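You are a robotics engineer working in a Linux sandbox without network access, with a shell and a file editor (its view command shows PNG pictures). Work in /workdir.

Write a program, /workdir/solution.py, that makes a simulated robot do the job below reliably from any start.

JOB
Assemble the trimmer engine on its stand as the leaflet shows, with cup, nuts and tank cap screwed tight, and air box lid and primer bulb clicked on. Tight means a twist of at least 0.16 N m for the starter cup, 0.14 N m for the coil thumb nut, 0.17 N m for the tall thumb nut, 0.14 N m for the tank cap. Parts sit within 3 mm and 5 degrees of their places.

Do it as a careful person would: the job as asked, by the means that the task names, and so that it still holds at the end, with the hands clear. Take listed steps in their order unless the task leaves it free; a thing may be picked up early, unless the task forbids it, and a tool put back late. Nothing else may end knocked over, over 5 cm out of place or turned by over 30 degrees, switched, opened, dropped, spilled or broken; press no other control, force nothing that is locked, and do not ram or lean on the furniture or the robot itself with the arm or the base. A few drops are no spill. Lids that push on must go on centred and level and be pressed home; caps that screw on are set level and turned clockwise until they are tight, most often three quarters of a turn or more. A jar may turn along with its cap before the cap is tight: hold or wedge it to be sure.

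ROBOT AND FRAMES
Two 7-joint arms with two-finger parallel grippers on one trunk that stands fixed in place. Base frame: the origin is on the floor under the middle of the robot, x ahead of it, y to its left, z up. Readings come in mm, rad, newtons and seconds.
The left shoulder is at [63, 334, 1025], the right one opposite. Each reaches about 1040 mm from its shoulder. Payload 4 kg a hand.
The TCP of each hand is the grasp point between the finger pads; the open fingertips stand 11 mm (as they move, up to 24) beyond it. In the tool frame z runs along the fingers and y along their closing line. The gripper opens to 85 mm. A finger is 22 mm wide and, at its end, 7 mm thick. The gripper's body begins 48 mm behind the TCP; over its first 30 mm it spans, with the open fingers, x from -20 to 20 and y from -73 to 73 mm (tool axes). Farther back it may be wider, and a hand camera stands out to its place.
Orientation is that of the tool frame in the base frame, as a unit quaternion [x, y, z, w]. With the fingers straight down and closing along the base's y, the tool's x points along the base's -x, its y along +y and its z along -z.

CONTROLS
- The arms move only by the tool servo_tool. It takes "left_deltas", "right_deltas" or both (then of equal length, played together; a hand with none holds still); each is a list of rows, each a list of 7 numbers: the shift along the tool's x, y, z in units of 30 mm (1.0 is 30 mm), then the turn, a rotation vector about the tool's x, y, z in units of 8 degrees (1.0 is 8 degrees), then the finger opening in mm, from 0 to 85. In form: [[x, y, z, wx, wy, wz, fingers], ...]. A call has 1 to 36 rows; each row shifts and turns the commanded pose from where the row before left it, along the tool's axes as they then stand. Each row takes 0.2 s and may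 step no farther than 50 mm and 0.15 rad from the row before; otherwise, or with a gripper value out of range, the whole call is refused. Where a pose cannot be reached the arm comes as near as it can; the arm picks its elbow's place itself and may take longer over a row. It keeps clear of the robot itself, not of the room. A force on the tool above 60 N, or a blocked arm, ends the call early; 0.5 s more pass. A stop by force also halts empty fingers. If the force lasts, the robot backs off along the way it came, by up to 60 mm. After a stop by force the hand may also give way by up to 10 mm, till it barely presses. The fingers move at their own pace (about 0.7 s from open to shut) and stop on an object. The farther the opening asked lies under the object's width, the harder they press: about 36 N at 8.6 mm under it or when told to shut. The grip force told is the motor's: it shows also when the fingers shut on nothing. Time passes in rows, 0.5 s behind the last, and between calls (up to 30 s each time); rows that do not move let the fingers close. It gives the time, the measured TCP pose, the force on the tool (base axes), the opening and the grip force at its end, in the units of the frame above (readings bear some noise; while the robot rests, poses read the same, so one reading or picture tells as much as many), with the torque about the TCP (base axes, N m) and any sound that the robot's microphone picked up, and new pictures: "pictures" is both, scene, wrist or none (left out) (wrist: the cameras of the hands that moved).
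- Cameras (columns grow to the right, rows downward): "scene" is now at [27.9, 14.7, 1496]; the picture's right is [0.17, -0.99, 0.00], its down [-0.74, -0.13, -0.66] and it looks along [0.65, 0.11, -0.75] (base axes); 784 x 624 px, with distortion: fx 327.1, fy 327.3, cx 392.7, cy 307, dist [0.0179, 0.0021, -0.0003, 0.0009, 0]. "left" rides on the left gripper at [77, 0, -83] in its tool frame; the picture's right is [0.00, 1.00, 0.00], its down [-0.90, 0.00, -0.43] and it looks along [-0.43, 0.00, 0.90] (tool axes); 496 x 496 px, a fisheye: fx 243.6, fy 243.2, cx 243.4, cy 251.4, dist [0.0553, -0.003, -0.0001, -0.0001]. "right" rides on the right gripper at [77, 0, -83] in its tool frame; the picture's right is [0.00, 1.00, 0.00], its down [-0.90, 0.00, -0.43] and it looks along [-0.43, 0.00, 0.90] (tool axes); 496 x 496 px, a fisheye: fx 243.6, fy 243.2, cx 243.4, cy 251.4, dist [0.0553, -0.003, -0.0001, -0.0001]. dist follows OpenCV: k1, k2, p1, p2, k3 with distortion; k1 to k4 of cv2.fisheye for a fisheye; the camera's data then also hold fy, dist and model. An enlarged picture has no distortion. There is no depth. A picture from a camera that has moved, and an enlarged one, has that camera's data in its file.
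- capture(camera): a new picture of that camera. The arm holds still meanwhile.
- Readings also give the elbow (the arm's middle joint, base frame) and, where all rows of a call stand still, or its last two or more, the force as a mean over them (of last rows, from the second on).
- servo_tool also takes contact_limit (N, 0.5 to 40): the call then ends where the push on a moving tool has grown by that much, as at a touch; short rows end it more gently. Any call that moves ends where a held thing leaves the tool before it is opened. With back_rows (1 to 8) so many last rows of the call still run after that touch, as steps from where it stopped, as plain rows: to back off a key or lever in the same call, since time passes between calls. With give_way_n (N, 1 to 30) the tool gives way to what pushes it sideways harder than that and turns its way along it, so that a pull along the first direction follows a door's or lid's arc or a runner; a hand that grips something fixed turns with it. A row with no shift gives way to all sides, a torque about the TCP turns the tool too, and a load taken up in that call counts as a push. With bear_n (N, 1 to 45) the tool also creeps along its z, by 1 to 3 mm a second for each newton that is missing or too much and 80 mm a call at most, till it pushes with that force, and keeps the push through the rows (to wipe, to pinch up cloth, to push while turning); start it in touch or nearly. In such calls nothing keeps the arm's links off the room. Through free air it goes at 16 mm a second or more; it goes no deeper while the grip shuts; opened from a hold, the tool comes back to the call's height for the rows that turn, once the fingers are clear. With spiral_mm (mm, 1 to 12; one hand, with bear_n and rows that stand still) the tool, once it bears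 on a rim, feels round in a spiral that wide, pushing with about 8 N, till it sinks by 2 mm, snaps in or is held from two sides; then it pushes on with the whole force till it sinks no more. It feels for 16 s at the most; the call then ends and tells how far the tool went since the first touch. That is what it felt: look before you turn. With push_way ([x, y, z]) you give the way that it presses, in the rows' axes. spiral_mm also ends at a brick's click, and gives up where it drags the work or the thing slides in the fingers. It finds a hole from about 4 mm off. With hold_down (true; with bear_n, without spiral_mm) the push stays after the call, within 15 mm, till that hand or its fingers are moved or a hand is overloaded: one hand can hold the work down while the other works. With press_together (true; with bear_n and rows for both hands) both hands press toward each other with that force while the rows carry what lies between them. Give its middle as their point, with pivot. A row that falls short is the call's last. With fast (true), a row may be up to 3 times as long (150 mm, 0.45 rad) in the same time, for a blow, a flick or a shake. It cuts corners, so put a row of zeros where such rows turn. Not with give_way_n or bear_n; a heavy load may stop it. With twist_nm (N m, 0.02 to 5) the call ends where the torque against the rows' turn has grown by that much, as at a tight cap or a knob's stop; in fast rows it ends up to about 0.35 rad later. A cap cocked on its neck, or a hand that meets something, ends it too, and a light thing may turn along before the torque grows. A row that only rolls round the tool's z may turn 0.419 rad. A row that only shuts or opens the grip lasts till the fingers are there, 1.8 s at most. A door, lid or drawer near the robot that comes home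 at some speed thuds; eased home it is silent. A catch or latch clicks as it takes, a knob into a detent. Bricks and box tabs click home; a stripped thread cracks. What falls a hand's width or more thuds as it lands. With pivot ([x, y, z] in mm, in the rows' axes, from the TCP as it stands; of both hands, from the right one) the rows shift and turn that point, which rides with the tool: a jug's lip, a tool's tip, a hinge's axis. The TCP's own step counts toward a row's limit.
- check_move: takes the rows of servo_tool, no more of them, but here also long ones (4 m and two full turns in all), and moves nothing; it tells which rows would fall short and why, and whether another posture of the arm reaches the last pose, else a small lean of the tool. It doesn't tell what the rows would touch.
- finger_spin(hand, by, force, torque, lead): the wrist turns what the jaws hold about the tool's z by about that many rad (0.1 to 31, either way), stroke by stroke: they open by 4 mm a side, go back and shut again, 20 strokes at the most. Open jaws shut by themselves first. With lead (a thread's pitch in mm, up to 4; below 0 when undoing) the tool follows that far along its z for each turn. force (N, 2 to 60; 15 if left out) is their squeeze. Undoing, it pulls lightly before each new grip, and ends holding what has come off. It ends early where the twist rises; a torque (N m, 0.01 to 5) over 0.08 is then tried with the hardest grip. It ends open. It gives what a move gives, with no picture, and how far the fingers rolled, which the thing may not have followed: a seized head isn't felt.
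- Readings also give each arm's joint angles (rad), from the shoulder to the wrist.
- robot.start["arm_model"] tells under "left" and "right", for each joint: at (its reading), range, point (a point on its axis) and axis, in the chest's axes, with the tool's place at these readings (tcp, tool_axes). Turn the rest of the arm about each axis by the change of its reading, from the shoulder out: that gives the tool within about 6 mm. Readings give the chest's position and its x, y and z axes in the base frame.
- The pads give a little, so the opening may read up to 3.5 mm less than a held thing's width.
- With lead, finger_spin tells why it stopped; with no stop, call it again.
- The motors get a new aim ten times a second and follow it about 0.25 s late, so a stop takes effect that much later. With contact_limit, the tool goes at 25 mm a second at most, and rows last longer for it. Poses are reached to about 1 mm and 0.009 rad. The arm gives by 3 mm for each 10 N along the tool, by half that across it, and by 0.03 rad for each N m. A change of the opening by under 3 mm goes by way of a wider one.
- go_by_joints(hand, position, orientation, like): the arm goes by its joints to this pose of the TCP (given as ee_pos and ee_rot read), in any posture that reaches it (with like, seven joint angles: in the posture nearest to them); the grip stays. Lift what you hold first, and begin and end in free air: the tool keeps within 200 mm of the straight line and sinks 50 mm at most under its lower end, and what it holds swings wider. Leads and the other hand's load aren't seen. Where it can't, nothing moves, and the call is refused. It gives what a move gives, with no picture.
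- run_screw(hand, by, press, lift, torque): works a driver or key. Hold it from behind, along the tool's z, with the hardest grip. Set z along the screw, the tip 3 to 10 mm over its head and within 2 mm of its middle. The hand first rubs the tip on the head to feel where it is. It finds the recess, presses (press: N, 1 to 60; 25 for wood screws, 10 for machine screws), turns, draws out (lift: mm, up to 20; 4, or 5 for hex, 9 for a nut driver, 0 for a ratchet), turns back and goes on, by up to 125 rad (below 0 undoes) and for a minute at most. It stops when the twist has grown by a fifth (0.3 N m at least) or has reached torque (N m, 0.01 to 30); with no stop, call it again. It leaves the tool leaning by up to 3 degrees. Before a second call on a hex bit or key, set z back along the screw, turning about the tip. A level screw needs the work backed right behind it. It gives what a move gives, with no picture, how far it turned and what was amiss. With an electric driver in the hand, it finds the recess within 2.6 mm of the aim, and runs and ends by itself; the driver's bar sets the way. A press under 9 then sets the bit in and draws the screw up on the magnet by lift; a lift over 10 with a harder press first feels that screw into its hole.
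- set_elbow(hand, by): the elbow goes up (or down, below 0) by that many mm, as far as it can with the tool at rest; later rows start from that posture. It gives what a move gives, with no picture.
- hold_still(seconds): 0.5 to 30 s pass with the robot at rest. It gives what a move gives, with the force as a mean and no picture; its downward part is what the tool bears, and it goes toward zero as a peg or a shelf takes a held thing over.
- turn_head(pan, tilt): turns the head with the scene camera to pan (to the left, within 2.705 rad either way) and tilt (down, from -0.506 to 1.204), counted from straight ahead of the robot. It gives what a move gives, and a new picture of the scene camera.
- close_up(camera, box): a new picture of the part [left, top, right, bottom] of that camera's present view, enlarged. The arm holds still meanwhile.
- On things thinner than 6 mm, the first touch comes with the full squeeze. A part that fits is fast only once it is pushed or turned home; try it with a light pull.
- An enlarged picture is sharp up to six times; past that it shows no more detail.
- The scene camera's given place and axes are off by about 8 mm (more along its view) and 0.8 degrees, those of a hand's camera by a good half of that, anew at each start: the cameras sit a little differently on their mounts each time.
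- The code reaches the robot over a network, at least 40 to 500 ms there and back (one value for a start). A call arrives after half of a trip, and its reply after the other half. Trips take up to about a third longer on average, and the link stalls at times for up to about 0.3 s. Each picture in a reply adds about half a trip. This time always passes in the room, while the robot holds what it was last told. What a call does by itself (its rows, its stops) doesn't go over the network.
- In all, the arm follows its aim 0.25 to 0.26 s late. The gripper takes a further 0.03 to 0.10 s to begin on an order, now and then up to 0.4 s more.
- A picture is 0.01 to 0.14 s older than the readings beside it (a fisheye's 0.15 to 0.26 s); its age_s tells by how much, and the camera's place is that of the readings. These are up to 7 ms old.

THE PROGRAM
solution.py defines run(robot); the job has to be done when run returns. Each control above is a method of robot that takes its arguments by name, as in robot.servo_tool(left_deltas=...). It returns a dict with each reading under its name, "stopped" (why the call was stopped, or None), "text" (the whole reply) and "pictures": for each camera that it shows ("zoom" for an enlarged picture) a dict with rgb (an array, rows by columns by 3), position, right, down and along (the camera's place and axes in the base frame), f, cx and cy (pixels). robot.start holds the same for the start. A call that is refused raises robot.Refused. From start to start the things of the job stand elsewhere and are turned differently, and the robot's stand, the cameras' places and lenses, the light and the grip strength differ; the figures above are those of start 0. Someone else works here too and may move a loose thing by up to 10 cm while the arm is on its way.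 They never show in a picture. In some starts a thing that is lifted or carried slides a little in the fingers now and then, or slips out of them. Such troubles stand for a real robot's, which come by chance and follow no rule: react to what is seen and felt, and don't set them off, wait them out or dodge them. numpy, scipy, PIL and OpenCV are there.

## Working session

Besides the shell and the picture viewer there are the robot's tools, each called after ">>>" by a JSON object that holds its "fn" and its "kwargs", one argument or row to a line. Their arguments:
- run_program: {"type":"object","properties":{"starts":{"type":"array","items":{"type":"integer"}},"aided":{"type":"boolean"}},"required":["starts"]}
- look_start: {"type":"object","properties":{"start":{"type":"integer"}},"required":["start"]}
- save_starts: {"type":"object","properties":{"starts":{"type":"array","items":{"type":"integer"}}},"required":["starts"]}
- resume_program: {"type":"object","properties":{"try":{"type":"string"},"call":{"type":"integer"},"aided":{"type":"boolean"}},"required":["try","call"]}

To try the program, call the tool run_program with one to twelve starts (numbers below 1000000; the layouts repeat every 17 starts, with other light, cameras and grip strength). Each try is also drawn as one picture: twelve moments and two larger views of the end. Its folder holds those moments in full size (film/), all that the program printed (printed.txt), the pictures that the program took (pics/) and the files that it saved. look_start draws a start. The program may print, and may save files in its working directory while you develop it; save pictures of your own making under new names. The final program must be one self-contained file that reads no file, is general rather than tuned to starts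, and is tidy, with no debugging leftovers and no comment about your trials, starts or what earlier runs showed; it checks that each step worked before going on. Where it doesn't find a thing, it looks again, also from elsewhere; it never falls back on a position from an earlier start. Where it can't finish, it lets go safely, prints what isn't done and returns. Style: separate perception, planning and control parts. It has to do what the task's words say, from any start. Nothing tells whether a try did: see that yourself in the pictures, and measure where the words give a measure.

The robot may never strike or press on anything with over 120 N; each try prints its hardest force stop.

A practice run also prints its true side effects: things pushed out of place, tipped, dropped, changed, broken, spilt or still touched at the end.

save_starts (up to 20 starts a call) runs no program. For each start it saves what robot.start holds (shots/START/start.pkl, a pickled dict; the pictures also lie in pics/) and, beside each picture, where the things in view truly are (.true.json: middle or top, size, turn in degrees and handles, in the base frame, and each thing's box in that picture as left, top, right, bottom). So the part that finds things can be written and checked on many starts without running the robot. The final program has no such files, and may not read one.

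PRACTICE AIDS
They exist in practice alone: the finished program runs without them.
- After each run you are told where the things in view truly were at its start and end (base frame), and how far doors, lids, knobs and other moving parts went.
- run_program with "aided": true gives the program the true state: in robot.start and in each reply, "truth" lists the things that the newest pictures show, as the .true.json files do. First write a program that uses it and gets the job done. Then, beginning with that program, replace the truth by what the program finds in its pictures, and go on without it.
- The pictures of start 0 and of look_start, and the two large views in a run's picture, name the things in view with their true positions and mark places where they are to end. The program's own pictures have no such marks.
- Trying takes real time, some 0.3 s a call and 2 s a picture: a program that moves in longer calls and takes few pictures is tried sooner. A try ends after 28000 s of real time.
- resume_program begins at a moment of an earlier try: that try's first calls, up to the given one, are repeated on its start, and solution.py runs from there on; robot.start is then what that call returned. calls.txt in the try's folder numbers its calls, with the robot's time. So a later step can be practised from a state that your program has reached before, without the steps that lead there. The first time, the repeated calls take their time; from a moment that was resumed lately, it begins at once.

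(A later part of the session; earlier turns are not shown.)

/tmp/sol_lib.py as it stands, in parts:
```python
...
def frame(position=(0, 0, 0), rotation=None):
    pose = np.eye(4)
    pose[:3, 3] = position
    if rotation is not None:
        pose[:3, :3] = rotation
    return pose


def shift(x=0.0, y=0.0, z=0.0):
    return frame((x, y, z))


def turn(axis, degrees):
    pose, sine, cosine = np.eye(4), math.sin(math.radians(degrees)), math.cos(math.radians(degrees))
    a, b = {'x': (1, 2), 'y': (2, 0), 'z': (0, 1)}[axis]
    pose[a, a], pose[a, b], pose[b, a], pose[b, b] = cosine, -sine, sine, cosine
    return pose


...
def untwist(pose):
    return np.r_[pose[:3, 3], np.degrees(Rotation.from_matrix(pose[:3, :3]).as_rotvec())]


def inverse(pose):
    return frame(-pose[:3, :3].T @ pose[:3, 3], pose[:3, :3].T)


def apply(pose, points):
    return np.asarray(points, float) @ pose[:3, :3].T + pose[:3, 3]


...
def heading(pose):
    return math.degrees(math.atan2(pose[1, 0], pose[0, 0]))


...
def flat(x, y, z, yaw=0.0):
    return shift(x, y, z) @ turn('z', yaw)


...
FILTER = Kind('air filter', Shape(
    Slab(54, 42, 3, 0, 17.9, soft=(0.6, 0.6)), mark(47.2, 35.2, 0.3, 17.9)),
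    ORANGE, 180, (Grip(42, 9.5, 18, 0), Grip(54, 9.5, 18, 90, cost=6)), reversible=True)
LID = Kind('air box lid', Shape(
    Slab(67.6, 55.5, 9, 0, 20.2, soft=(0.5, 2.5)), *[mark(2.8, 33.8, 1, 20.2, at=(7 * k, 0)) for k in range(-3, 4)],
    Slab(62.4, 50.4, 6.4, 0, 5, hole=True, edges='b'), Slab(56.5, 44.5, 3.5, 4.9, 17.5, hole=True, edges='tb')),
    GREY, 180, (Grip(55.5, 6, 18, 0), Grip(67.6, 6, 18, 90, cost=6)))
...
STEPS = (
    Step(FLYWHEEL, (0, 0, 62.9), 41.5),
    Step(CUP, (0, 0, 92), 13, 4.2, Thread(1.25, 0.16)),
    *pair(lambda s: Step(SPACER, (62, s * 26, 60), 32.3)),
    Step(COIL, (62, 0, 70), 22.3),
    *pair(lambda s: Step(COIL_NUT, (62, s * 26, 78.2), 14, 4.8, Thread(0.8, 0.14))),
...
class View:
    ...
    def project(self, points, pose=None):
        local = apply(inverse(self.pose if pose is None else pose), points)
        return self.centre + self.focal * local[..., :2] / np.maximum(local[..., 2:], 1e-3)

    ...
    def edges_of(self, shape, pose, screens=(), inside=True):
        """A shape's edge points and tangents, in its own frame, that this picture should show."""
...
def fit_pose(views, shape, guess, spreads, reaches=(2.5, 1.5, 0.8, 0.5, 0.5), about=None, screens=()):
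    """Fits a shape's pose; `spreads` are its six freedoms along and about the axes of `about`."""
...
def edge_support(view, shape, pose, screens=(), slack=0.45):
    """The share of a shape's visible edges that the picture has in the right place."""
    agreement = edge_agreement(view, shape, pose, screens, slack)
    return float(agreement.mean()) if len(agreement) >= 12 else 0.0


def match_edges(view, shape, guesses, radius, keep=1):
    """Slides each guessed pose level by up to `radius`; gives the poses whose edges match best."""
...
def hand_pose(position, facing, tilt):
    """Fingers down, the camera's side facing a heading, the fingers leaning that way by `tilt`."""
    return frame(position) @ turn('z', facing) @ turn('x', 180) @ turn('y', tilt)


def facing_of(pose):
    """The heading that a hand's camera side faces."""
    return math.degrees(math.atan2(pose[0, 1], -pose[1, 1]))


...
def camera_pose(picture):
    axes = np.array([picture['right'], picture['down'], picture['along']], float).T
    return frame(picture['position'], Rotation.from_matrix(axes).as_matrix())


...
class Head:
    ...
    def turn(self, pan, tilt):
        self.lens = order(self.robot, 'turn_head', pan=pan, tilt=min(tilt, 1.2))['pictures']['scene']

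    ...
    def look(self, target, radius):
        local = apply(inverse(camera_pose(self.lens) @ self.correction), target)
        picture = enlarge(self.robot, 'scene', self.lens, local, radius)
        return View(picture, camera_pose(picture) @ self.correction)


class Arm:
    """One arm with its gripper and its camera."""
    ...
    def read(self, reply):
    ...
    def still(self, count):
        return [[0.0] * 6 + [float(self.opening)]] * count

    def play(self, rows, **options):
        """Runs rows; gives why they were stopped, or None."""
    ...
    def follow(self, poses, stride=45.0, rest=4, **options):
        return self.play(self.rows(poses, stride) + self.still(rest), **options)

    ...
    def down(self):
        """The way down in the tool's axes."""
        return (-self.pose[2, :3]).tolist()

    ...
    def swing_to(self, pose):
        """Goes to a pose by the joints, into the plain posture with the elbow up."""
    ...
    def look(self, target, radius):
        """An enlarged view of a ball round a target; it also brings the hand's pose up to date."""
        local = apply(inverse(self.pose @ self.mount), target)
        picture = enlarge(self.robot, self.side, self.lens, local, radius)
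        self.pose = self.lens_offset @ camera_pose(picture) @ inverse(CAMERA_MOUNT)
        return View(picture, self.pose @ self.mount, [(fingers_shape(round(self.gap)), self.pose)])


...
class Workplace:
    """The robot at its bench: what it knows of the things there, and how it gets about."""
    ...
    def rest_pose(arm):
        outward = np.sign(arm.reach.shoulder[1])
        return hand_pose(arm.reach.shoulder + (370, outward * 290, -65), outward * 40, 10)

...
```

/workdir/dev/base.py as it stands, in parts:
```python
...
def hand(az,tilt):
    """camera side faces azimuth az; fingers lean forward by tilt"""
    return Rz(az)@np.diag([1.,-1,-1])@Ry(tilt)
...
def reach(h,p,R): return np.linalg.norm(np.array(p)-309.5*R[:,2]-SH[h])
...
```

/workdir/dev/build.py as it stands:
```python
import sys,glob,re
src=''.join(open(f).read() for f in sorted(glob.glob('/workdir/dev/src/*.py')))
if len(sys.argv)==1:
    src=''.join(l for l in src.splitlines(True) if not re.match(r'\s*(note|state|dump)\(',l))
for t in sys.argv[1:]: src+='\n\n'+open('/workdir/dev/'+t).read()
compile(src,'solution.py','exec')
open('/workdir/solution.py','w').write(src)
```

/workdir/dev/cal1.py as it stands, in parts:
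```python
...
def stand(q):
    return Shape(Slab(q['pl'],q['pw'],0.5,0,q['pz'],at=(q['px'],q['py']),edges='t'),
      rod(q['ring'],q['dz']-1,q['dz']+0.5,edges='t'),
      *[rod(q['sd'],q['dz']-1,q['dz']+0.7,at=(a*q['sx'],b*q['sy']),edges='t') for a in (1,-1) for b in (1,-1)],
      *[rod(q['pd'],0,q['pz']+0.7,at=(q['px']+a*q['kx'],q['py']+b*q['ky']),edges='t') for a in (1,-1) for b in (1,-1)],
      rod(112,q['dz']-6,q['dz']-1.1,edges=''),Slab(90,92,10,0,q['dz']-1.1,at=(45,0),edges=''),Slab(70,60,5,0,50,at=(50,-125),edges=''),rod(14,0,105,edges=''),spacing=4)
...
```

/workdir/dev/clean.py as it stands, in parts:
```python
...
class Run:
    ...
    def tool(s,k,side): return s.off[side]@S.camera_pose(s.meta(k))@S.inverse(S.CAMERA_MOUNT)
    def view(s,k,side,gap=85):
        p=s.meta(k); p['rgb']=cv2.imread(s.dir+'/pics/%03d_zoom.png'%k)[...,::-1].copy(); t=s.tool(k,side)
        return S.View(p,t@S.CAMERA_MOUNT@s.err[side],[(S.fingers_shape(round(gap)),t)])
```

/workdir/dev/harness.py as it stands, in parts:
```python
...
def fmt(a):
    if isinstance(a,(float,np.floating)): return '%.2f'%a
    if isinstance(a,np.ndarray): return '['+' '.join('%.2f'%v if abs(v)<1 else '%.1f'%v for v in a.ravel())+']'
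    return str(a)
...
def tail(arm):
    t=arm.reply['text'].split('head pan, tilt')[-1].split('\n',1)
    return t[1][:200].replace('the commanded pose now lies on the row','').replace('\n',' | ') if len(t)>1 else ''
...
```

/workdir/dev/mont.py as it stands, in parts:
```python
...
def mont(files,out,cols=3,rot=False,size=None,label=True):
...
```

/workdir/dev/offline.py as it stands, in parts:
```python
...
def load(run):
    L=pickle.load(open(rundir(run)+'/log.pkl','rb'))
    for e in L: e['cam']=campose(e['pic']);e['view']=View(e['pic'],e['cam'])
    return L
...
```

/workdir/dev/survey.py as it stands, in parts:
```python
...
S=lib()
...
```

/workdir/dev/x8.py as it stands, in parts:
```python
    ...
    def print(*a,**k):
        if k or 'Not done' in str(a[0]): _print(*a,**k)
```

```bash
cd /workdir/dev; cat > t.py <<'E'
from clean import *
from mont import mont
r=Run('035_start59')
ims=[]
seat=r.stand@S.shift(*S.STEPS[9].seat)
for k,gap,sh,c in ((437,42,S.FILTER.shape,(-.8,-2.2,17)),(446,49,S.FILTER.shape,(0,0,-3)),(461,55,S.LID.shape,(-.6,0,26)),(471,62,S.LID.shape,(8.5,-6.7,7.5)),(477,85,S.LID.shape,(8.5,-6.7,7.5)),(479,85,S.LID.shape,(8.5,-6.7,7.5)),(481,85,S.LID.shape,(8.5,-6.7,7.5)),(490,66,S.LID.shape,(8.5,-6.7,7.5)),(498,55,S.LID.shape,(0,0,27))):
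    v=r.view(k,'right',gap); c=S.shift(*c)@seat
    st=S.fit_pose([v],S.STAND,r.stand,(2,2,2,0,0,1),about=seat,screens=[(sh,c)])
    pts,_=v.edges_of(S.STAND,st,[(sh,c)])
    print(k,S.untwist(S.inverse(seat)@st@S.shift(*S.STEPS[9].seat)),len(pts),round(S.edge_support(v,S.STAND,st,[(sh,c)]),2))
    im=v.rgb[...,::-1].copy()
    for p in v.project(S.apply(st,pts)): cv2.circle(im,tuple((p*16).astype(int).tolist()),20,(0,255,0),-1,cv2.LINE_AA,4)
    ims.append(im)
mont(ims,'m.png',3)
for side,ids in (('left',r.hand[:4]),('right',r.hand[4:8])):
    for k in ids:
        v=r.view(k,side); st=S.fit_pose([v],S.STAND,r.stand,(2,2,2,0,0,1)); print(side,k,st[:3,3],round(S.heading(st),2),round(S.edge_support(v,S.STAND,st),2))
E
python3 t.py
```

```text
437 [-0.15 -0.49 -0.32  0.    0.    0.2 ] 58 0.86
446 [ 0.47 -0.39 -0.22  0.    0.    0.05] 62 0.94
461 [-1.07 -0.26  0.21  0.    0.    0.07] 39 0.56
471 [-0.25 -0.35 -1.05  0.    0.    0.15] 42 0.79
477 [ 0.61 -0.02 -0.36  0.    0.    0.3 ] 171 0.81
479 [ 0.59  0.75 -0.11  0.    0.    0.28] 235 0.58
481 [ 0.91 -0.26  0.08  0.    0.    0.02] 132 0.72
490 [ 0.88 -0.54 -1.3   0.    0.    0.09] 51 0.76
498 [-1.05 -0.16  0.22  0.    0.    0.05] 52 0.53
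left 13 [695.93  99.84 739.23] -0.1 0.96
left 21 [695.93  99.91 739.47] -0.08 0.92
left 26 [695.64  99.67 739.5 ] -0.08 0.96
left 34 [695.87  99.87 739.33] -0.04 0.95
right 41 [697.    99.71 740.41] 0.11 0.95
right 46 [696.96  99.66 740.7 ] 0.13 0.92
right 51 [696.95  99.98 740.62] 0.11 0.95
right 59 [697.09  99.68 740.13] 0.16 0.93
```

View /workdir/dev/m.png

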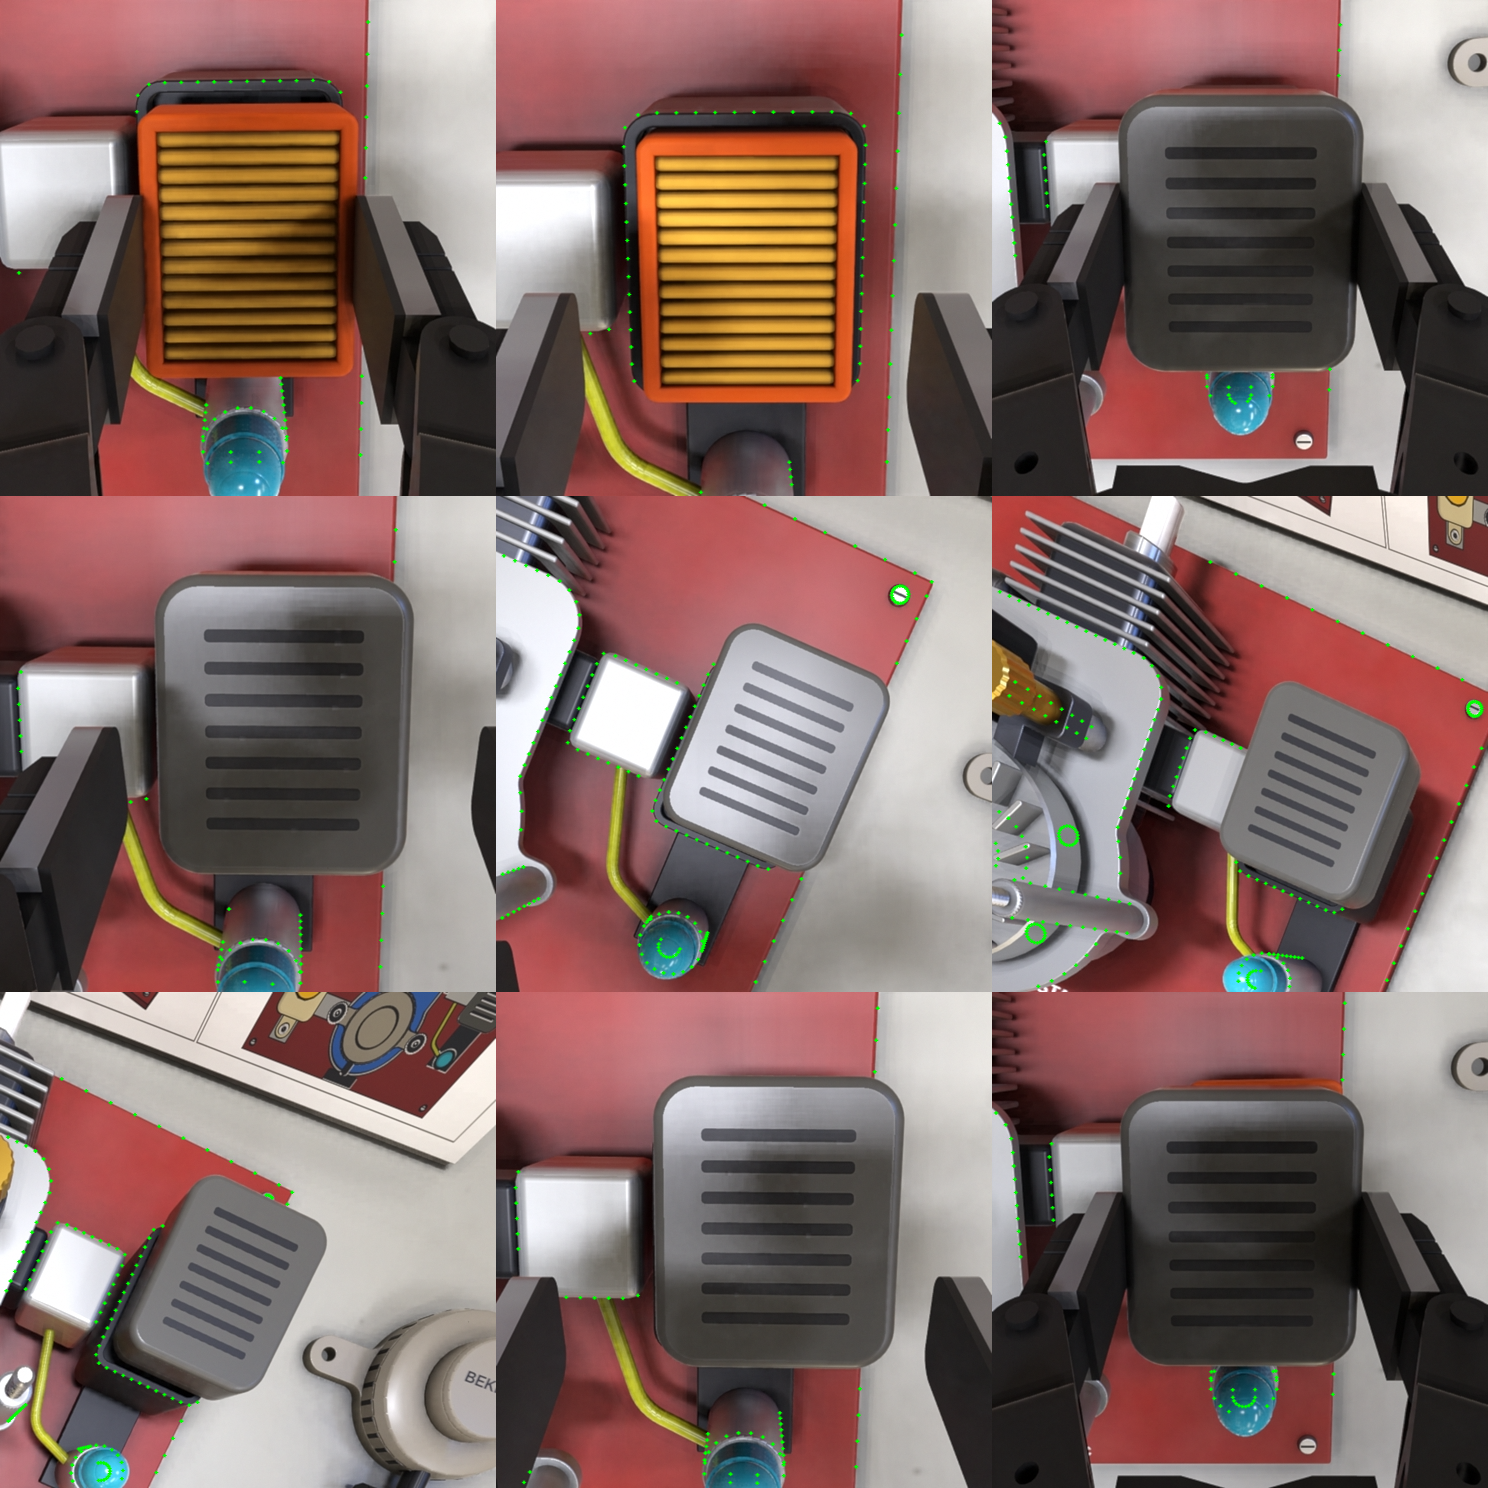

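```bash
cd /workdir/dev; cat > x9.py <<'E'
def bare_arm(robot,side,n):
    class F: start=pickle.load(open(f'/workdir/shots/{n}/start.pkl','rb'))
    arm=Arm(F,side); arm.robot=robot; arm.read(robot.start); return arm
def brief(arm):
    return '%s F%s M%s %s'%(arm.position,arm.force,arm.reply[arm.side+'_moment'],tail(arm))
def tr(robot,keys=('filter','lid')):
    r=robot.close_up(camera='scene',box=[385,265,465,329]); t=r['truth']; t=t.get('things',t) if isinstance(t,dict) else t
    return [{k:v for k,v in x.items() if k in('name','centre','tilt','turn','yaw')} for x in t if x['name'].split()[-1] in keys]
def run(robot):
    arm=bare_arm(robot,'right',59); arm.opening=0.
    print(brief(arm)); print(tr(robot))
    for _ in range(2):
        arm.play(arm.still(2), bear_n=10, push_way=arm.down(), spiral_mm=3)
        print(arm.reply['time_s'],brief(arm)); print(tr(robot))
E
python3 build.py harness.py x9.py
```

```text
(no output)
```

>>> {"fn": "resume_program", "kwargs": {
  "try": "035_start59",
  "call": 412,
  "aided": true
}}

```text
start 59: the program ran to its end; ended at 1110 s after 5 calls; force stops 0; side effects: en lid is still touched; picture: runs/037_start59/film.png
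truly, at the start (base frame, mm): finned flywheel middle [570.0, 332.0, 754.0], turned -77.0 degrees; coil spacer middle [598.0, 167.0, 745.0], turned -82.0 degrees; coil spacer middle [558.0, -1.0, 745.0], turned -104.0 degrees; ignition coil middle [541.0, -115.0, 749.0], turned -70.0 degrees; fan cover middle [737.0, 358.0, 771.0], turned -97.0 degrees; pull starter middle [790.0, -174.0, 756.0], turned -86.0 degrees; pleated filter middle [683.0, -164.0, 749.0], turned -79.0 degrees; tank mount middle [572.0, 428.0, 749.0], turned -97.0 degrees; tank mount middle [642.0, 569.0, 749.0], turned -59.0 degrees; fuel tank middle [758.0, 510.0, 773.0], turned -116.0 degrees; starter cup middle [552.0, 228.0, 748.0], turned -78.0 degrees; coil thumb nut middle [609.0, -82.0, 751.0], turned -74.0 degrees; coil thumb nut middle [552.0, 42.0, 751.0], turned -65.0 degrees; tall thumb nut middle [744.0, -306.0, 752.0], turned -111.0 degrees; tall thumb nut middle [809.0, -333.0, 752.0], turned -98.0 degrees; air box lid middle [628.0, -246.0, 750.0], turned -118.0 degrees
truly, at the end (base frame, mm): finned flywheel middle [695.0, 100.0, 817.0], turned -95.0 degrees; coil spacer middle [757.0, 126.0, 805.0], turned -63.0 degrees; coil spacer middle [756.0, 74.0, 805.0], turned -89.0 degrees; ignition coil middle [757.0, 100.0, 819.0], turned -90.0 degrees; fan cover middle [737.0, 358.0, 771.0], turned -97.0 degrees; pull starter middle [790.0, -174.0, 756.0], turned -86.0 degrees; pleated filter middle [761.0, -16.0, 795.0], turned -90.0 degrees; tank mount middle [572.0, 428.0, 749.0], turned -97.0 degrees; tank mount middle [642.0, 569.0, 749.0], turned -59.0 degrees; fuel tank middle [758.0, 510.0, 773.0], turned -116.0 degrees; starter cup middle [695.0, 100.0, 840.0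], turned -60.0 degrees; coil thumb nut middle [757.0, 126.0, 829.0], turned -55.0 degrees; coil thumb nut middle [757.0, 74.0, 829.0], turned -56.0 degrees; tall thumb nut middle [744.0, -306.0, 752.0], turned -111.0 degrees; tall thumb nut middle [809.0, -333.0, 752.0], turned -98.0 degrees; air box lid middle [761.0, -16.0, 800.0], turned -90.0 degrees
[762.8 -14.9 827.7] F[-1.  -0.6  1.2] M[0.01, 0.04, 0.03] stopped in row 6 (right hand): the force on the tool changed by as much as was asked; 's line, as far along as the tool got
[{'name': 'pleated filter', 'centre': [761.0, -16.0, 795.0], 'yaw': -90.0, 'tilt': 0}, {'name': 'air box lid', 'centre': [765.0, -15.0, 809.0], 'yaw': -90.0, 'tilt': 0}]
1102.5 [759.4 -15.7 818.7] F[-0.4  -0.26  7.4 ] M[-0.04, -0.04, 0.01] stopped in row 2 (right hand): it sank and bears again, or is held from two sides; the commanded pose is now the measured one
[{'name': 'pleated filter', 'centre': [761.0, -16.0, 795.0], 'yaw': -90.0, 'tilt': 0}, {'name': 'air box lid', 'centre': [761.0, -16.0, 801.0], 'yaw': -91.0, 'tilt': 1}]
1109.2 [758.3 -16.7 818.8] F[-1.31 -0.75  7.09] M[-0.04, 0.01, -0.01] stopped in row 2 (right hand): it sank and bears again, or is held from two sides; the commanded pose is now the measured one
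[{'name': 'pleated filter', 'centre': [761.0, -16.0, 795.0], 'yaw': -90.0, 'tilt': 0}, {'name': 'air box lid', 'centre': [761.0, -16.0, 800.0], 'yaw': -90.0, 'tilt': 1}]
```

```bash
cd /workdir/dev; sed -i 's/print(brief(arm)); print(tr(robot))/print(brief(arm))/' x9.py; python3 build.py harness.py x9.py; cat > t.py <<'E'
from clean import *
r=Run('035_start59')
seat=r.stand@S.shift(*S.STEPS[9].seat); sh=S.LID.shape
v=r.view(457,'right',55); t=r.tool(457,'right')
p=S.fit_pose([v],sh,S.match_edges(v,sh,[S.flat(*t[:2,3],r.stand[2,3],S.facing_of(t))],10)[0],(2,2,0,0,0,4)); hold=S.inverse(t)@p
print('tool at grip',t[:3,3],'lid',p[:3,3]); print('tool 461',r.tool(461,'right')[:3,3],'aim',(seat@S.inverse(hold))[:3,3])
print(r.off['right'][:3,3],r.off['left'][:3,3])
E
python3 t.py
```

```text
tool at grip [ 629.13 -246.06  769.43] lid [ 629.24 -246.84  739.94]
tool 461 [761.35 -15.72 844.74] aim [762.01 -15.57 818.63]
[1.6 0.3 0.6] [-0.1  0.7 -0.1]
```

>>> {"fn": "resume_program", "kwargs": {
  "try": "035_start59",
  "call": 412,
  "aided": true
}}

```text
start 59: the program ran to its end; ended at 1125 s after 4 calls; force stops 0; side effects: en lid is still touched; picture: runs/038_start59/film.png
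truly, at the start (base frame, mm): finned flywheel middle [570.0, 332.0, 754.0], turned -77.0 degrees; coil spacer middle [598.0, 167.0, 745.0], turned -82.0 degrees; coil spacer middle [558.0, -1.0, 745.0], turned -104.0 degrees; ignition coil middle [541.0, -115.0, 749.0], turned -70.0 degrees; fan cover middle [737.0, 358.0, 771.0], turned -97.0 degrees; pull starter middle [790.0, -174.0, 756.0], turned -86.0 degrees; pleated filter middle [683.0, -164.0, 749.0], turned -79.0 degrees; tank mount middle [572.0, 428.0, 749.0], turned -97.0 degrees; tank mount middle [642.0, 569.0, 749.0], turned -59.0 degrees; fuel tank middle [758.0, 510.0, 773.0], turned -116.0 degrees; starter cup middle [552.0, 228.0, 748.0], turned -78.0 degrees; coil thumb nut middle [609.0, -82.0, 751.0], turned -74.0 degrees; coil thumb nut middle [552.0, 42.0, 751.0], turned -65.0 degrees; tall thumb nut middle [744.0, -306.0, 752.0], turned -111.0 degrees; tall thumb nut middle [809.0, -333.0, 752.0], turned -98.0 degrees; air box lid middle [628.0, -246.0, 750.0], turned -118.0 degrees
truly, at the end (base frame, mm): finned flywheel middle [695.0, 100.0, 817.0], turned -95.0 degrees; coil spacer middle [757.0, 126.0, 805.0], turned -63.0 degrees; coil spacer middle [756.0, 74.0, 805.0], turned -89.0 degrees; ignition coil middle [757.0, 100.0, 819.0], turned -90.0 degrees; fan cover middle [737.0, 358.0, 771.0], turned -97.0 degrees; pull starter middle [790.0, -174.0, 756.0], turned -86.0 degrees; tank mount middle [572.0, 428.0, 749.0], turned -97.0 degrees; tank mount middle [642.0, 569.0, 749.0], turned -59.0 degrees; fuel tank middle [758.0, 510.0, 773.0], turned -116.0 degrees; starter cup middle [695.0, 100.0, 840.0], turned -60.0 degrees; coil thumb nut middle [757.0, 126.0, 829.0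], turned -55.0 degrees; coil thumb nut middle [757.0, 74.0, 829.0], turned -56.0 degrees; tall thumb nut middle [744.0, -306.0, 752.0], turned -111.0 degrees; tall thumb nut middle [809.0, -333.0, 752.0], turned -98.0 degrees; air box lid middle [769.0, -23.0, 806.0], turned -90.0 degrees; primer bulb middle [691.0, -16.0, 796.0], turned -72.0 degrees
[762.8 -14.9 827.7] F[-1.  -0.6  1.2] M[0.01, 0.04, 0.03] stopped in row 6 (right hand): the force on the tool changed by as much as was asked; 's line, as far along as the tool got
1107.4 [766.2 -20.3 823.7] F[-0.73 -0.3   7.57] M[-0.08, -0.21, 0.06] 
[{'name': 'pleated filter', 'centre': [769.0, -19.0, 803.0], 'yaw': -89.0, 'tilt': 1}, {'name': 'air box lid', 'centre': [768.0, -20.0, 806.0], 'yaw': -89.0, 'tilt': 1}]
1124.9 [766.9 -23.7 824.1] F[0.01 0.1  7.9 ] M[-0.1, -0.17, 0.01] 
[{'name': 'pleated filter', 'centre': [769.0, -23.0, 803.0], 'yaw': -89.0, 'tilt': 1}, {'name': 'air box lid', 'centre': [769.0, -23.0, 806.0], 'yaw': -90.0, 'tilt': 1}]
```

```bash
cd /workdir/dev; cat > t.py <<'E'
from survey import *
import re,ast,os
from scipy.spatial.transform import Rotation
for d in sorted(glob.glob('/workdir/runs/03[013]_*'))+sorted(glob.glob('/workdir/runs/027_*')):
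    n=d.split('start')[1]
    if not os.path.exists(d+'/calls.log'): continue
    calls=re.split(r'^#',open(d+'/calls.log').read(),flags=re.M)[1:]
    last={}; res={'left':[],'right':[]}
    for c in calls:
        head,text=(c.split('\n',1)+[''])[:2]; k=int(head.split()[0])
        for side in res:
            m=re.search(side+r'_ee_pos: (.*)\n'+side+r'_ee_rot: (.*)',text)
            if m: last[side]=S.frame(ast.literal_eval(m.group(1)),Rotation.from_quat(ast.literal_eval(m.group(2))).as_matrix())
            if 'close_up' in head and side in head and os.path.exists(d+'/v%03d.pkl'%k):
                try: t=pickle.load(open(d+'/v%03d.pkl'%k,'rb'))['tool']
                except Exception: continue
                res[side].append(last[side][:3,3]-t[:3,3])
    s=''
    for side in res:
        if len(res[side])>5:
            a=np.array(res[side]); s+=' %s n=%d med %s sd %s'%(side[0],len(a),np.median(a,0),a.std(0))
    print(d[-11:],s)
print()
for f in sorted(glob.glob('/workdir/shots/*/start.pkl'),key=lambda f:int(f.split('/')[3])):
    st=pickle.load(open(f,'rb')); o=[]
    for side in('left','right'):
        pose=S.frame(st[side+'_ee_pos'],Rotation.from_quat(st[side+'_ee_rot']).as_matrix())
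        o.append(S.untwist(S.inverse(pose)@S.camera_pose(st['pictures'][side])@S.inverse(S.CAMERA_MOUNT)))
    print(f.split('/')[3],*o)
E
python3 t.py
```

```text
030_start30  l n=185 med [ 0.36  0.31 -0.07] sd [0.15 0.15 0.15] r n=53 med [ 0.41  0.39 -0.06] sd [0.15 0.16 0.15]
030_start31  l n=167 med [ 0.29  0.16 -0.04] sd [0.15 0.17 0.17] r n=61 med [ 0.4   0.03 -0.16] sd [0.15 0.16 0.18]
030_start32  l n=189 med [0.01 0.25 0.09] sd [0.14 0.17 0.16] r n=70 med [0.47 0.06 0.02] sd [0.14 0.16 0.14]
030_start33 
030_start34  l n=121 med [ 0.11 -0.27  0.18] sd [0.18 0.18 0.15] r n=130 med [ 0.25 -0.51 -0.01] sd [0.16 0.16 0.15]
030_start35  l n=136 med [ 0.08 -0.24  0.29] sd [0.16 0.16 0.16] r n=56 med [ 0.   -0.12 -0.  ] sd [0.16 0.13 0.16]
030_start36  l n=115 med [ 0.17 -0.19  0.2 ] sd [0.15 0.15 0.15] r n=64 med [ 0.37 -0.16  0.1 ] sd [0.16 0.15 0.18]
030_start37  l n=139 med [ 0.38 -0.14 -0.04] sd [0.18 0.17 0.16] r n=81 med [ 0.01  0.21 -0.24] sd [0.16 0.14 0.14]
031_start18  l n=82 med [ 0.07 -0.21 -0.15] sd [0.17 0.16 0.14] r n=38 med [ 0.18  0.02 -0.02] sd [0.16 0.15 0.15]
031_start24  l n=70 med [ 0.06 -0.12  0.18] sd [0.16 0.14 0.16] r n=35 med [ 0.04 -0.02 -0.08] sd [0.19 0.2  0.18]
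031_start38  l n=184 med [0.32 0.19 0.05] sd [0.15 0.17 0.17] r n=62 med [ 0.33 -0.   -0.04] sd [0.16 0.19 0.14]
031_start39  l n=162 med [ 0.24  0.02 -0.06] sd [0.15 0.16 0.14] r n=120 med [0.49 0.11 0.16] sd [0.17 0.18 0.16]
031_start40  l n=8 med [0.23 0.   0.26] sd [0.1  0.14 0.16]
031_start41  l n=149 med [0.   0.48 0.2 ] sd [0.15 0.16 0.16] r n=98 med [ 0.06 -0.08 -0.02] sd [0.17 0.16 0.19]
031_start42  l n=141 med [0.26 0.06 0.08] sd [0.16 0.16 0.16] r n=123 med [ 0.16 -0.36 -0.05] sd [0.15 0.15 0.15]
031_start43  l n=179 med [ 0.14 -0.2  -0.08] sd [0.16 0.15 0.18] r n=99 med [0.41 0.24 0.07] sd [0.17 0.15 0.17]
033_start49  l n=53 med [ 0.41  0.31 -0.25] sd [0.15 0.15 0.15] r n=17 med [ 0.42  0.37 -0.21] sd [0.13 0.18 0.17]
033_start50  l n=55 med [ 0.44 -0.01  0.12] sd [0.17 0.15 0.14] r n=17 med [ 0.38  0.23 -0.1 ] sd [0.17 0.16 0.14]
033_start51  l n=126 med [ 0.14 -0.   -0.04] sd [0.17 0.16 0.15] r n=89 med [ 0.47 -0.08  0.1 ] sd [0.15 0.14 0.17]
033_start52  l n=138 med [ 0.37 -0.21  0.27] sd [0.17 0.18 0.18] r n=45 med [0.41 0.14 0.03] sd [0.15 0.15 0.2 ]
033_start53  l n=61 med [ 0.11  0.06 -0.11] sd [0.15 0.17 0.19] r n=23 med [ 0.2   0.16 -0.06] sd [0.14 0.15 0.16]
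033_start54  l n=78 med [ 0.25  0.04 -0.14] sd [0.14 0.15 0.16] r n=13 med [ 0.08 -0.04  0.14] sd [0.11 0.19 0.17]
027_start18  l n=82 med [ 0.08 -0.24 -0.18] sd [0.16 0.17 0.15] r n=36 med [ 0.2  -0.02 -0.08] sd [0.17 0.15 0.12]
027_start19  l n=158 med [ 0.47 -0.32  0.03] sd [0.14 0.17 0.16] r n=40 med [ 0.3  -0.37  0.  ] sd [0.13 0.18 0.14]
027_start20  l n=80 med [ 0.1  -0.23  0.15] sd [0.16 0.15 0.16] r n=35 med [-0.03 -0.05  0.45] sd [0.21 0.14 0.13]
027_start21  l n=114 med [ 0.5  -0.09  0.18] sd [0.16 0.17 0.16] r n=36 med [ 0.14 -0.03  0.24] sd [0.14 0.15 0.15]
027_start22  l n=126 med [0.02 0.07 0.1 ] sd [0.15 0.16 0.18] r n=35 med [0.2  0.04 0.15] sd [0.15 0.17 0.16]
027_start23  l n=70 med [-0.01  0.07 -0.05] sd [0.13 0.18 0.15] r n=35 med [ 0.23 -0.21  0.08] sd [0.14 0.16 0.11]

0 [ 0.91  0.38 -0.19 -0.06  0.12 -0.07] [-0.52  0.46 -0.02 -0.05  0.06 -0.07]
1 [-1.05 -0.18 -0.56 -0.05  0.1  -0.04] [ 0.31  0.06 -0.3  -0.06  0.08 -0.06]
2 [-0.16  0.83 -0.34 -0.05  0.01  0.07] [-0.02 -0.01 -0.42 -0.08 -0.01  0.02]
3 [-0.76  0.41 -0.37 -0.08  0.1   0.08] [ 0.13 -0.25 -0.18 -0.09  0.09  0.06]
4 [-0.4  -0.78 -0.29 -0.04 -0.07  0.03] [ 0.15  0.2  -0.24 -0.08 -0.03  0.  ]
5 [ 0.47 -0.36 -0.24 -0.05  0.05  0.02] [-0.17  0.38 -0.18 -0.07  0.09  0.02]
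6 [ 0.56  0.58 -0.42  0.04 -0.05  0.08] [-0.69 -0.27 -0.08 -0.01 -0.06  0.06]
7 [ 0.3   0.11 -0.39  0.03  0.05  0.08] [-0.5  -0.02 -0.2  -0.01  0.    0.03]
8 [-0.31  0.59 -0.4   0.    0.04  0.12] [-0.32 -0.35 -0.32 -0.02 -0.02  0.06]
9 [-0.9   0.25 -0.3   0.03  0.   -0.06] [ 0.22 -0.26 -0.18 -0.    0.06 -0.1 ]
10 [ 0.7  -0.39 -0.4   0.1   0.12  0.08] [0.19 0.07 0.08 0.06 0.06 0.03]
11 [-0.71  0.96 -0.31 -0.02  0.11 -0.1 ] [-0.24 -0.3  -0.25  0.03  0.04 -0.11]
12 [-0.37 -0.79 -0.07 -0.03  0.02  0.03] [ 0.13 -0.07 -0.27 -0.05  0.02  0.03]
13 [ 0.55  0.83 -0.56 -0.01  0.03 -0.09] [-0.65  0.19 -0.26 -0.04  0.03 -0.1 ]
14 [-0.08  0.7  -0.18  0.05  0.01  0.02] [-0.26 -0.42 -0.26  0.05  0.03  0.03]
15 [-0.46  0.63 -0.17 -0.01  0.1  -0.09] [ 0.24 -0.04  0.13  0.01  0.1  -0.05]
16 [-0.8   0.21 -0.19 -0.07  0.04  0.04] [ 0.23  0.13 -0.37 -0.08  0.02 -0.01]
54 [-0.54  1.19 -0.13 -0.05  0.02  0.07] [-0.45 -0.22 -0.45 -0.04 -0.04  0.06]
55 [-0.05  1.12 -0.35 -0.03  0.08 -0.05] [-0.34 -0.01 -0.14  0.    0.04 -0.07]
56 [ 0.3  -0.54 -0.11 -0.07  0.07 -0.05] [ 0.32  0.49  0.11 -0.09  0.08 -0.05]
57 [-0.18 -1.09 -0.08  0.04  0.02  0.02] [ 0.02 -0.19  0.02  0.04  0.01  0.03]
58 [-0.89 -0.8  -0.18  0.01 -0.02  0.01] [ 0.09  0.02 -0.4  -0.06 -0.08  0.05]
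59 [-0.27 -0.83 -0.26  0.1  -0.12 -0.01] [ 1.44 -0.39  0.45  0.08 -0.11 -0.02]
```

```bash
cd /workdir/dev; python3 - <<'E'
s=open('x9.py').read()
s=s[:s.index('def run(')]+'''def run(robot):
    arms={side:bare_arm(robot,side,59) for side in('right','left')}; arm=arms['right']; arm.opening=0.
    def cmp(a):
        a.read(arm.reply); p=a.pose.copy(); a.look(apply(p,(0,0,30)),120)
        print(a.side,'reading',p[:3,3],'reading - picture',(p-a.pose)[:3,3],'lens_offset',a.lens_offset[:3,3]); a.pose=p
    cmp(arm); cmp(arms['left'])
    for dz in (20,30):
        arm.follow([shift(z=dz)@arm.pose],10); cmp(arm); print(tr(robot))
'''
open('x9.py','w').write(s)
E
python3 build.py harness.py x9.py; cat /workdir/runs/035_start59/pics/000_right.json; echo; cat /workdir/shots/59/pics/000_right.json; python3 -c "
import pickle;s=pickle.load(open('/workdir/shots/59/start.pkl','rb'));print(s['text'][:1200])"
```

```text
{"position": [377.1, -62.1, 1202.8], "right": [-0.0004, 1.0, -0.0014], "down": [0.9017, 0.001, 0.4322], "along": [0.4322, -0.0011, -0.9017], "f": 243.6, "cx": 243.4, "cy": 251.4, "fy": 243.2, "dist": [0.0553, -0.003, -0.0001, -0.0001], "model": "fisheye", "age_s": 0.172}
{"position": [377.1, -62.1, 1202.8], "right": [-0.0004, 1.0, -0.0014], "down": [0.9017, 0.001, 0.4322], "along": [0.4322, -0.0011, -0.9017], "f": 243.6, "cx": 243.4, "cy": 251.4, "fy": 243.2, "dist": [0.0553, -0.003, -0.0001, -0.0001], "model": "fisheye", "age_s": 0.172}time_s: 0.0
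left_ee_pos: [437.9, 449.0, 1108.7]
left_ee_rot: [0.0, 1.0, 0.0, 0.0]
left_wrist_force: [-0.6, 0.2, 0.2]
left_moment: [0.01, 0.02, 0.0]
left_finger_gap: 85.4
left_gripper_force: 0.0
left_joint angles: [0.01, 0.197, 0.405, 1.447, -0.077, 1.513, -2.749]
left_elbow: [144.1, 332.9, 1435.6]
right_ee_pos: [455.7, -61.8, 1120.4]
right_ee_rot: [0.0, 1.0, 0.0, 0.0]
right_wrist_force: [0.7, -0.8, -0.2]
right_moment: [-0.02, -0.04, 0.01]
right_finger_gap: 85.3
right_gripper_force: 0.1
right_joint angles: [0.422, 0.419, -0.295, 1.107, 0.119, 1.632, 2.456]
right_elbow: [214.2, -264.5, 1410.0]
chest position: [-0.0, 0.1, 1024.7]
chest axes: [[1.0, 0.0, 0.0], [0.0, 1.0, 0.0], [0.0, 0.0, 1.0]]
head pan, tilt: [0.169, 0.723]
```

>>> {"fn": "resume_program", "kwargs": {
  "try": "035_start59",
  "call": 412,
  "aided": true
}}

```text
start 59: the program ran to its end; ended at 1097 s after 8 calls; force stops 0; side effects: en lid is still touched; picture: runs/039_start59/film.png
truly, at the start (base frame, mm): finned flywheel middle [570.0, 332.0, 754.0], turned -77.0 degrees; coil spacer middle [598.0, 167.0, 745.0], turned -82.0 degrees; coil spacer middle [558.0, -1.0, 745.0], turned -104.0 degrees; ignition coil middle [541.0, -115.0, 749.0], turned -70.0 degrees; fan cover middle [737.0, 358.0, 771.0], turned -97.0 degrees; pull starter middle [790.0, -174.0, 756.0], turned -86.0 degrees; pleated filter middle [683.0, -164.0, 749.0], turned -79.0 degrees; tank mount middle [572.0, 428.0, 749.0], turned -97.0 degrees; tank mount middle [642.0, 569.0, 749.0], turned -59.0 degrees; fuel tank middle [758.0, 510.0, 773.0], turned -116.0 degrees; starter cup middle [552.0, 228.0, 748.0], turned -78.0 degrees; coil thumb nut middle [609.0, -82.0, 751.0], turned -74.0 degrees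; coil thumb nut middle [552.0, 42.0, 751.0], turned -65.0 degrees; tall thumb nut middle [744.0, -306.0, 752.0], turned -111.0 degrees; tall thumb nut middle [809.0, -333.0, 752.0], turned -98.0 degrees; air box lid middle [628.0, -246.0, 750.0], turned -118.0 degrees
truly, at the end (base frame, mm): finned flywheel middle [695.0, 100.0, 817.0], turned -95.0 degrees; coil spacer middle [757.0, 126.0, 805.0], turned -63.0 degrees; coil spacer middle [756.0, 74.0, 805.0], turned -89.0 degrees; ignition coil middle [757.0, 100.0, 819.0], turned -90.0 degrees; fan cover middle [737.0, 358.0, 771.0], turned -97.0 degrees; pull starter middle [790.0, -174.0, 756.0], turned -86.0 degrees; pleated filter middle [761.0, -16.0, 795.0], turned -90.0 degrees; tank mount middle [572.0, 428.0, 749.0], turned -97.0 degrees; tank mount middle [642.0, 569.0, 749.0], turned -59.0 degrees; fuel tank middle [758.0, 510.0, 773.0], turned -116.0 degrees; starter cup middle [695.0, 100.0, 840.0], turned -60.0 degrees; coil thumb nut middle [757.0, 126.0, 829.0], turned -55.0 degrees; coil thumb nut middle [757.0, 74.0, 829.0], turned -56.0 degrees; tall thumb nut middle [744.0, -306.0, 752.0], turned -111.0 degrees; tall thumb nut middle [809.0, -333.0, 752.0], turned -98.0 degrees; air box lid middle [765.0, -15.0, 859.0], turned -90.0 degrees
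right reading [762.8 -14.9 827.7] reading - picture [-3.1   0.04 -0.27] lens_offset [1.6 0.3 0.6]
left reading [428.6 618.  962.4] reading - picture [-0.97 -0.35  0.26] lens_offset [-0.1  0.7 -0.1]
right reading [763.4 -14.9 847.1] reading - picture [-3.04  0.31 -0.55] lens_offset [1.6 0.3 0.6]
[{'name': 'pleated filter', 'centre': [761.0, -16.0, 795.0], 'yaw': -90.0, 'tilt': 0}, {'name': 'air box lid', 'centre': [766.0, -15.0, 828.0], 'yaw': -90.0, 'tilt': 0}]
right reading [762.8 -15.4 878. ] reading - picture [-3.29 -0.11 -0.42] lens_offset [1.6 0.3 0.6]
[{'name': 'pleated filter', 'centre': [761.0, -16.0, 795.0], 'yaw': -90.0, 'tilt': 0}, {'name': 'air box lid', 'centre': [765.0, -15.0, 859.0], 'yaw': -90.0, 'tilt': 0}]
```

```bash
cd /workdir/dev; cat > x10.py <<'E'
def run(robot):
    place=Workplace(robot); out=[]
    def cmp(tag):
        s='%s t=%d'%(tag,max(a.reply['time_s'] for a in place.arms.values()))
        r=robot.hold_still(seconds=0.5)
        for a in place.arms.values():
            a.read(r); p=a.pose.copy(); a.look(apply(p,(0,0,30)),120)
            s+=' %s %s'%(a.side[0],fmt((p-a.pose)[:3,3]+a.lens_offset[:3,3])); a.pose=p
        print(s)
    print('start',*[fmt(a.lens_offset[:3,3]) for a in place.arms.values()])
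    cmp('still')
    for a in place.arms.values(): a.follow([shift(z=5)@a.pose])
    cmp('up5')
    for a in place.arms.values(): a.swing_to(place.rest_pose(a))
    cmp('rest')
    for a in place.arms.values(): a.follow([a.pose@turn('z',80*np.sign(a.reach.shoulder[1]))])
    cmp('roll')
    for a in place.arms.values(): a.follow([hand_pose((750,np.sign(a.reach.shoulder[1])*200,980),0,20)])
    cmp('far')
    for _ in range(6): robot.hold_still(seconds=30)
    cmp('later')
E
python3 build.py harness.py x10.py
```

```text
(no output)
```

>>> {"fn": "run_program", "kwargs": {
  "starts": [59,54],
  "aided": true
}}

```text
start 59: the program ran to its end; ended at 235 s after 32 calls; force stops 0; side effects: none; picture: runs/040_start59/film.png
truly, at the start (base frame, mm): finned flywheel middle [570.0, 332.0, 754.0], turned -77.0 degrees; coil spacer middle [598.0, 167.0, 745.0], turned -82.0 degrees; coil spacer middle [558.0, -1.0, 745.0], turned -104.0 degrees; ignition coil middle [541.0, -115.0, 749.0], turned -70.0 degrees; fan cover middle [737.0, 358.0, 771.0], turned -97.0 degrees; pull starter middle [790.0, -174.0, 756.0], turned -86.0 degrees; pleated filter middle [683.0, -164.0, 749.0], turned -79.0 degrees; tank mount middle [572.0, 428.0, 749.0], turned -97.0 degrees; tank mount middle [642.0, 569.0, 749.0], turned -59.0 degrees; fuel tank middle [758.0, 510.0, 773.0], turned -116.0 degrees; starter cup middle [552.0, 228.0, 748.0], turned -78.0 degrees; coil thumb nut middle [609.0, -82.0, 751.0], turned -74.0 degrees; coil thumb nut middle [552.0, 42.0, 751.0], turned -65.0 degrees; tall thumb nut middle [744.0, -306.0, 752.0], turned -111.0 degrees; tall thumb nut middle [809.0, -333.0, 752.0], turned -98.0 degrees; air box lid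 middle [628.0, -246.0, 750.0], turned -118.0 degrees
truly, at the end (base frame, mm): finned flywheel middle [570.0, 332.0, 754.0], turned -77.0 degrees; coil spacer middle [598.0, 167.0, 745.0], turned -82.0 degrees; coil spacer middle [558.0, -1.0, 745.0], turned -104.0 degrees; ignition coil middle [541.0, -115.0, 749.0], turned -70.0 degrees; fan cover middle [737.0, 358.0, 771.0], turned -97.0 degrees; pull starter middle [790.0, -174.0, 756.0], turned -86.0 degrees; pleated filter middle [683.0, -164.0, 749.0], turned -79.0 degrees; tank mount middle [572.0, 428.0, 749.0], turned -97.0 degrees; tank mount middle [642.0, 569.0, 749.0], turned -59.0 degrees; fuel tank middle [758.0, 510.0, 773.0], turned -116.0 degrees; starter cup middle [552.0, 228.0, 748.0], turned -78.0 degrees; coil thumb nut middle [609.0, -82.0, 751.0], turned -74.0 degrees; coil thumb nut middle [552.0, 42.0, 751.0], turned -65.0 degrees; tall thumb nut middle [744.0, -306.0, 752.0], turned -111.0 degrees; tall thumb nut middle [809.0, -333.0, 752.0], turned -98.0 degrees; air box lid middle [628.0, -246.0, 750.0], turned -118.0 degrees
start [-0.10 0.70 -0.10] [1.6 0.30 0.60]
still t=0 l [-0.27 0.83 -0.26] r [1.4 0.37 0.45]
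up5 t=5 l [-0.85 0.70 -0.34] r [1.3 0.11 0.35]
rest t=24 l [-0.73 0.68 -0.16] r [-1.1 1.2 0.58]
roll t=34 l [-0.85 0.69 0.07] r [-0.90 -0.59 0.56]
far t=45 l [-0.79 0.70 -0.10] r [-1.4 0.34 0.15]
later t=46 l [-0.79 0.80 -0.10] r [-1.4 0.34 0.15]

start 54: the program ran to its end; ended at 226 s after 32 calls; force stops 0; side effects: none; picture: runs/040_start54/film.png
truly, at the start (base frame, mm): finned flywheel middle [590.0, 325.0, 754.0], turned -73.0 degrees; coil spacer middle [593.0, 41.0, 745.0], turned -92.0 degrees; coil spacer middle [532.0, 83.0, 745.0], turned -123.0 degrees; ignition coil middle [591.0, -81.0, 749.0], turned -66.0 degrees; fan cover middle [765.0, 373.0, 771.0], turned -100.0 degrees; pull starter middle [782.0, -146.0, 756.0], turned -92.0 degrees; pleated filter middle [671.0, -130.0, 749.0], turned -92.0 degrees; tank mount middle [608.0, 466.0, 749.0], turned -77.0 degrees; tank mount middle [540.0, 470.0, 749.0], turned -81.0 degrees; fuel tank middle [817.0, 549.0, 773.0], turned -91.0 degrees; starter cup middle [581.0, 222.0, 748.0], turned -78.0 degrees; coil thumb nut middle [601.0, 87.0, 751.0], turned -116.0 degrees; coil thumb nut middle [534.0, 30.0, 751.0], turned -60.0 degrees; tall thumb nut middle [747.0, -259.0, 752.0], turned -58.0 degrees; tall thumb nut middle [735.0, -345.0, 752.0], turned -117.0 degrees; air box lid middle [644.0, -229.0, 750.0], turned -89.0 degrees
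truly, at the end (base frame, mm): finned flywheel middle [590.0, 325.0, 754.0], turned -73.0 degrees; coil spacer middle [593.0, 41.0, 745.0], turned -92.0 degrees; coil spacer middle [532.0, 83.0, 745.0], turned -123.0 degrees; ignition coil middle [591.0, -81.0, 749.0], turned -66.0 degrees; fan cover middle [765.0, 373.0, 771.0], turned -100.0 degrees; pull starter middle [782.0, -146.0, 756.0], turned -92.0 degrees; pleated filter middle [671.0, -130.0, 749.0], turned -92.0 degrees; tank mount middle [608.0, 466.0, 749.0], turned -77.0 degrees; tank mount middle [540.0, 470.0, 749.0], turned -81.0 degrees; fuel tank middle [817.0, 549.0, 773.0], turned -91.0 degrees; starter cup middle [581.0, 222.0, 748.0], turned -78.0 degrees; coil thumb nut middle [601.0, 87.0, 751.0], turned -116.0 degrees; coil thumb nut middle [534.0, 30.0, 751.0], turned -60.0 degrees; tall thumb nut middle [747.0, -259.0, 752.0], turned -58.0 degrees; tall thumb nut middle [735.0, -345.0, 752.0], turned -117.0 degrees; air box lid middle [644.0, -229.0, 750.0], turned -89.0 degrees
start [-0.57 -1.2 -0.15] [-0.40 0.20 -0.40]
still t=0 l [-0.44 -1.2 -0.13] r [-0.55 0.23 -0.45]
up5 t=4 l [-0.07 -0.88 -0.45] r [-0.17 -0.04 -0.27]
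rest t=22 l [-0.24 -1.1 -0.35] r [-0.23 -0.02 -0.52]
roll t=30 l [-0.03 -1.2 -0.34] r [0.09 0.19 -0.15]
far t=39 l [-0.23 -0.97 -0.68] r [-0.25 -0.20 -0.20]
later t=40 l [-0.23 -1.1 -0.68] r [-0.25 -0.20 -0.20]
```

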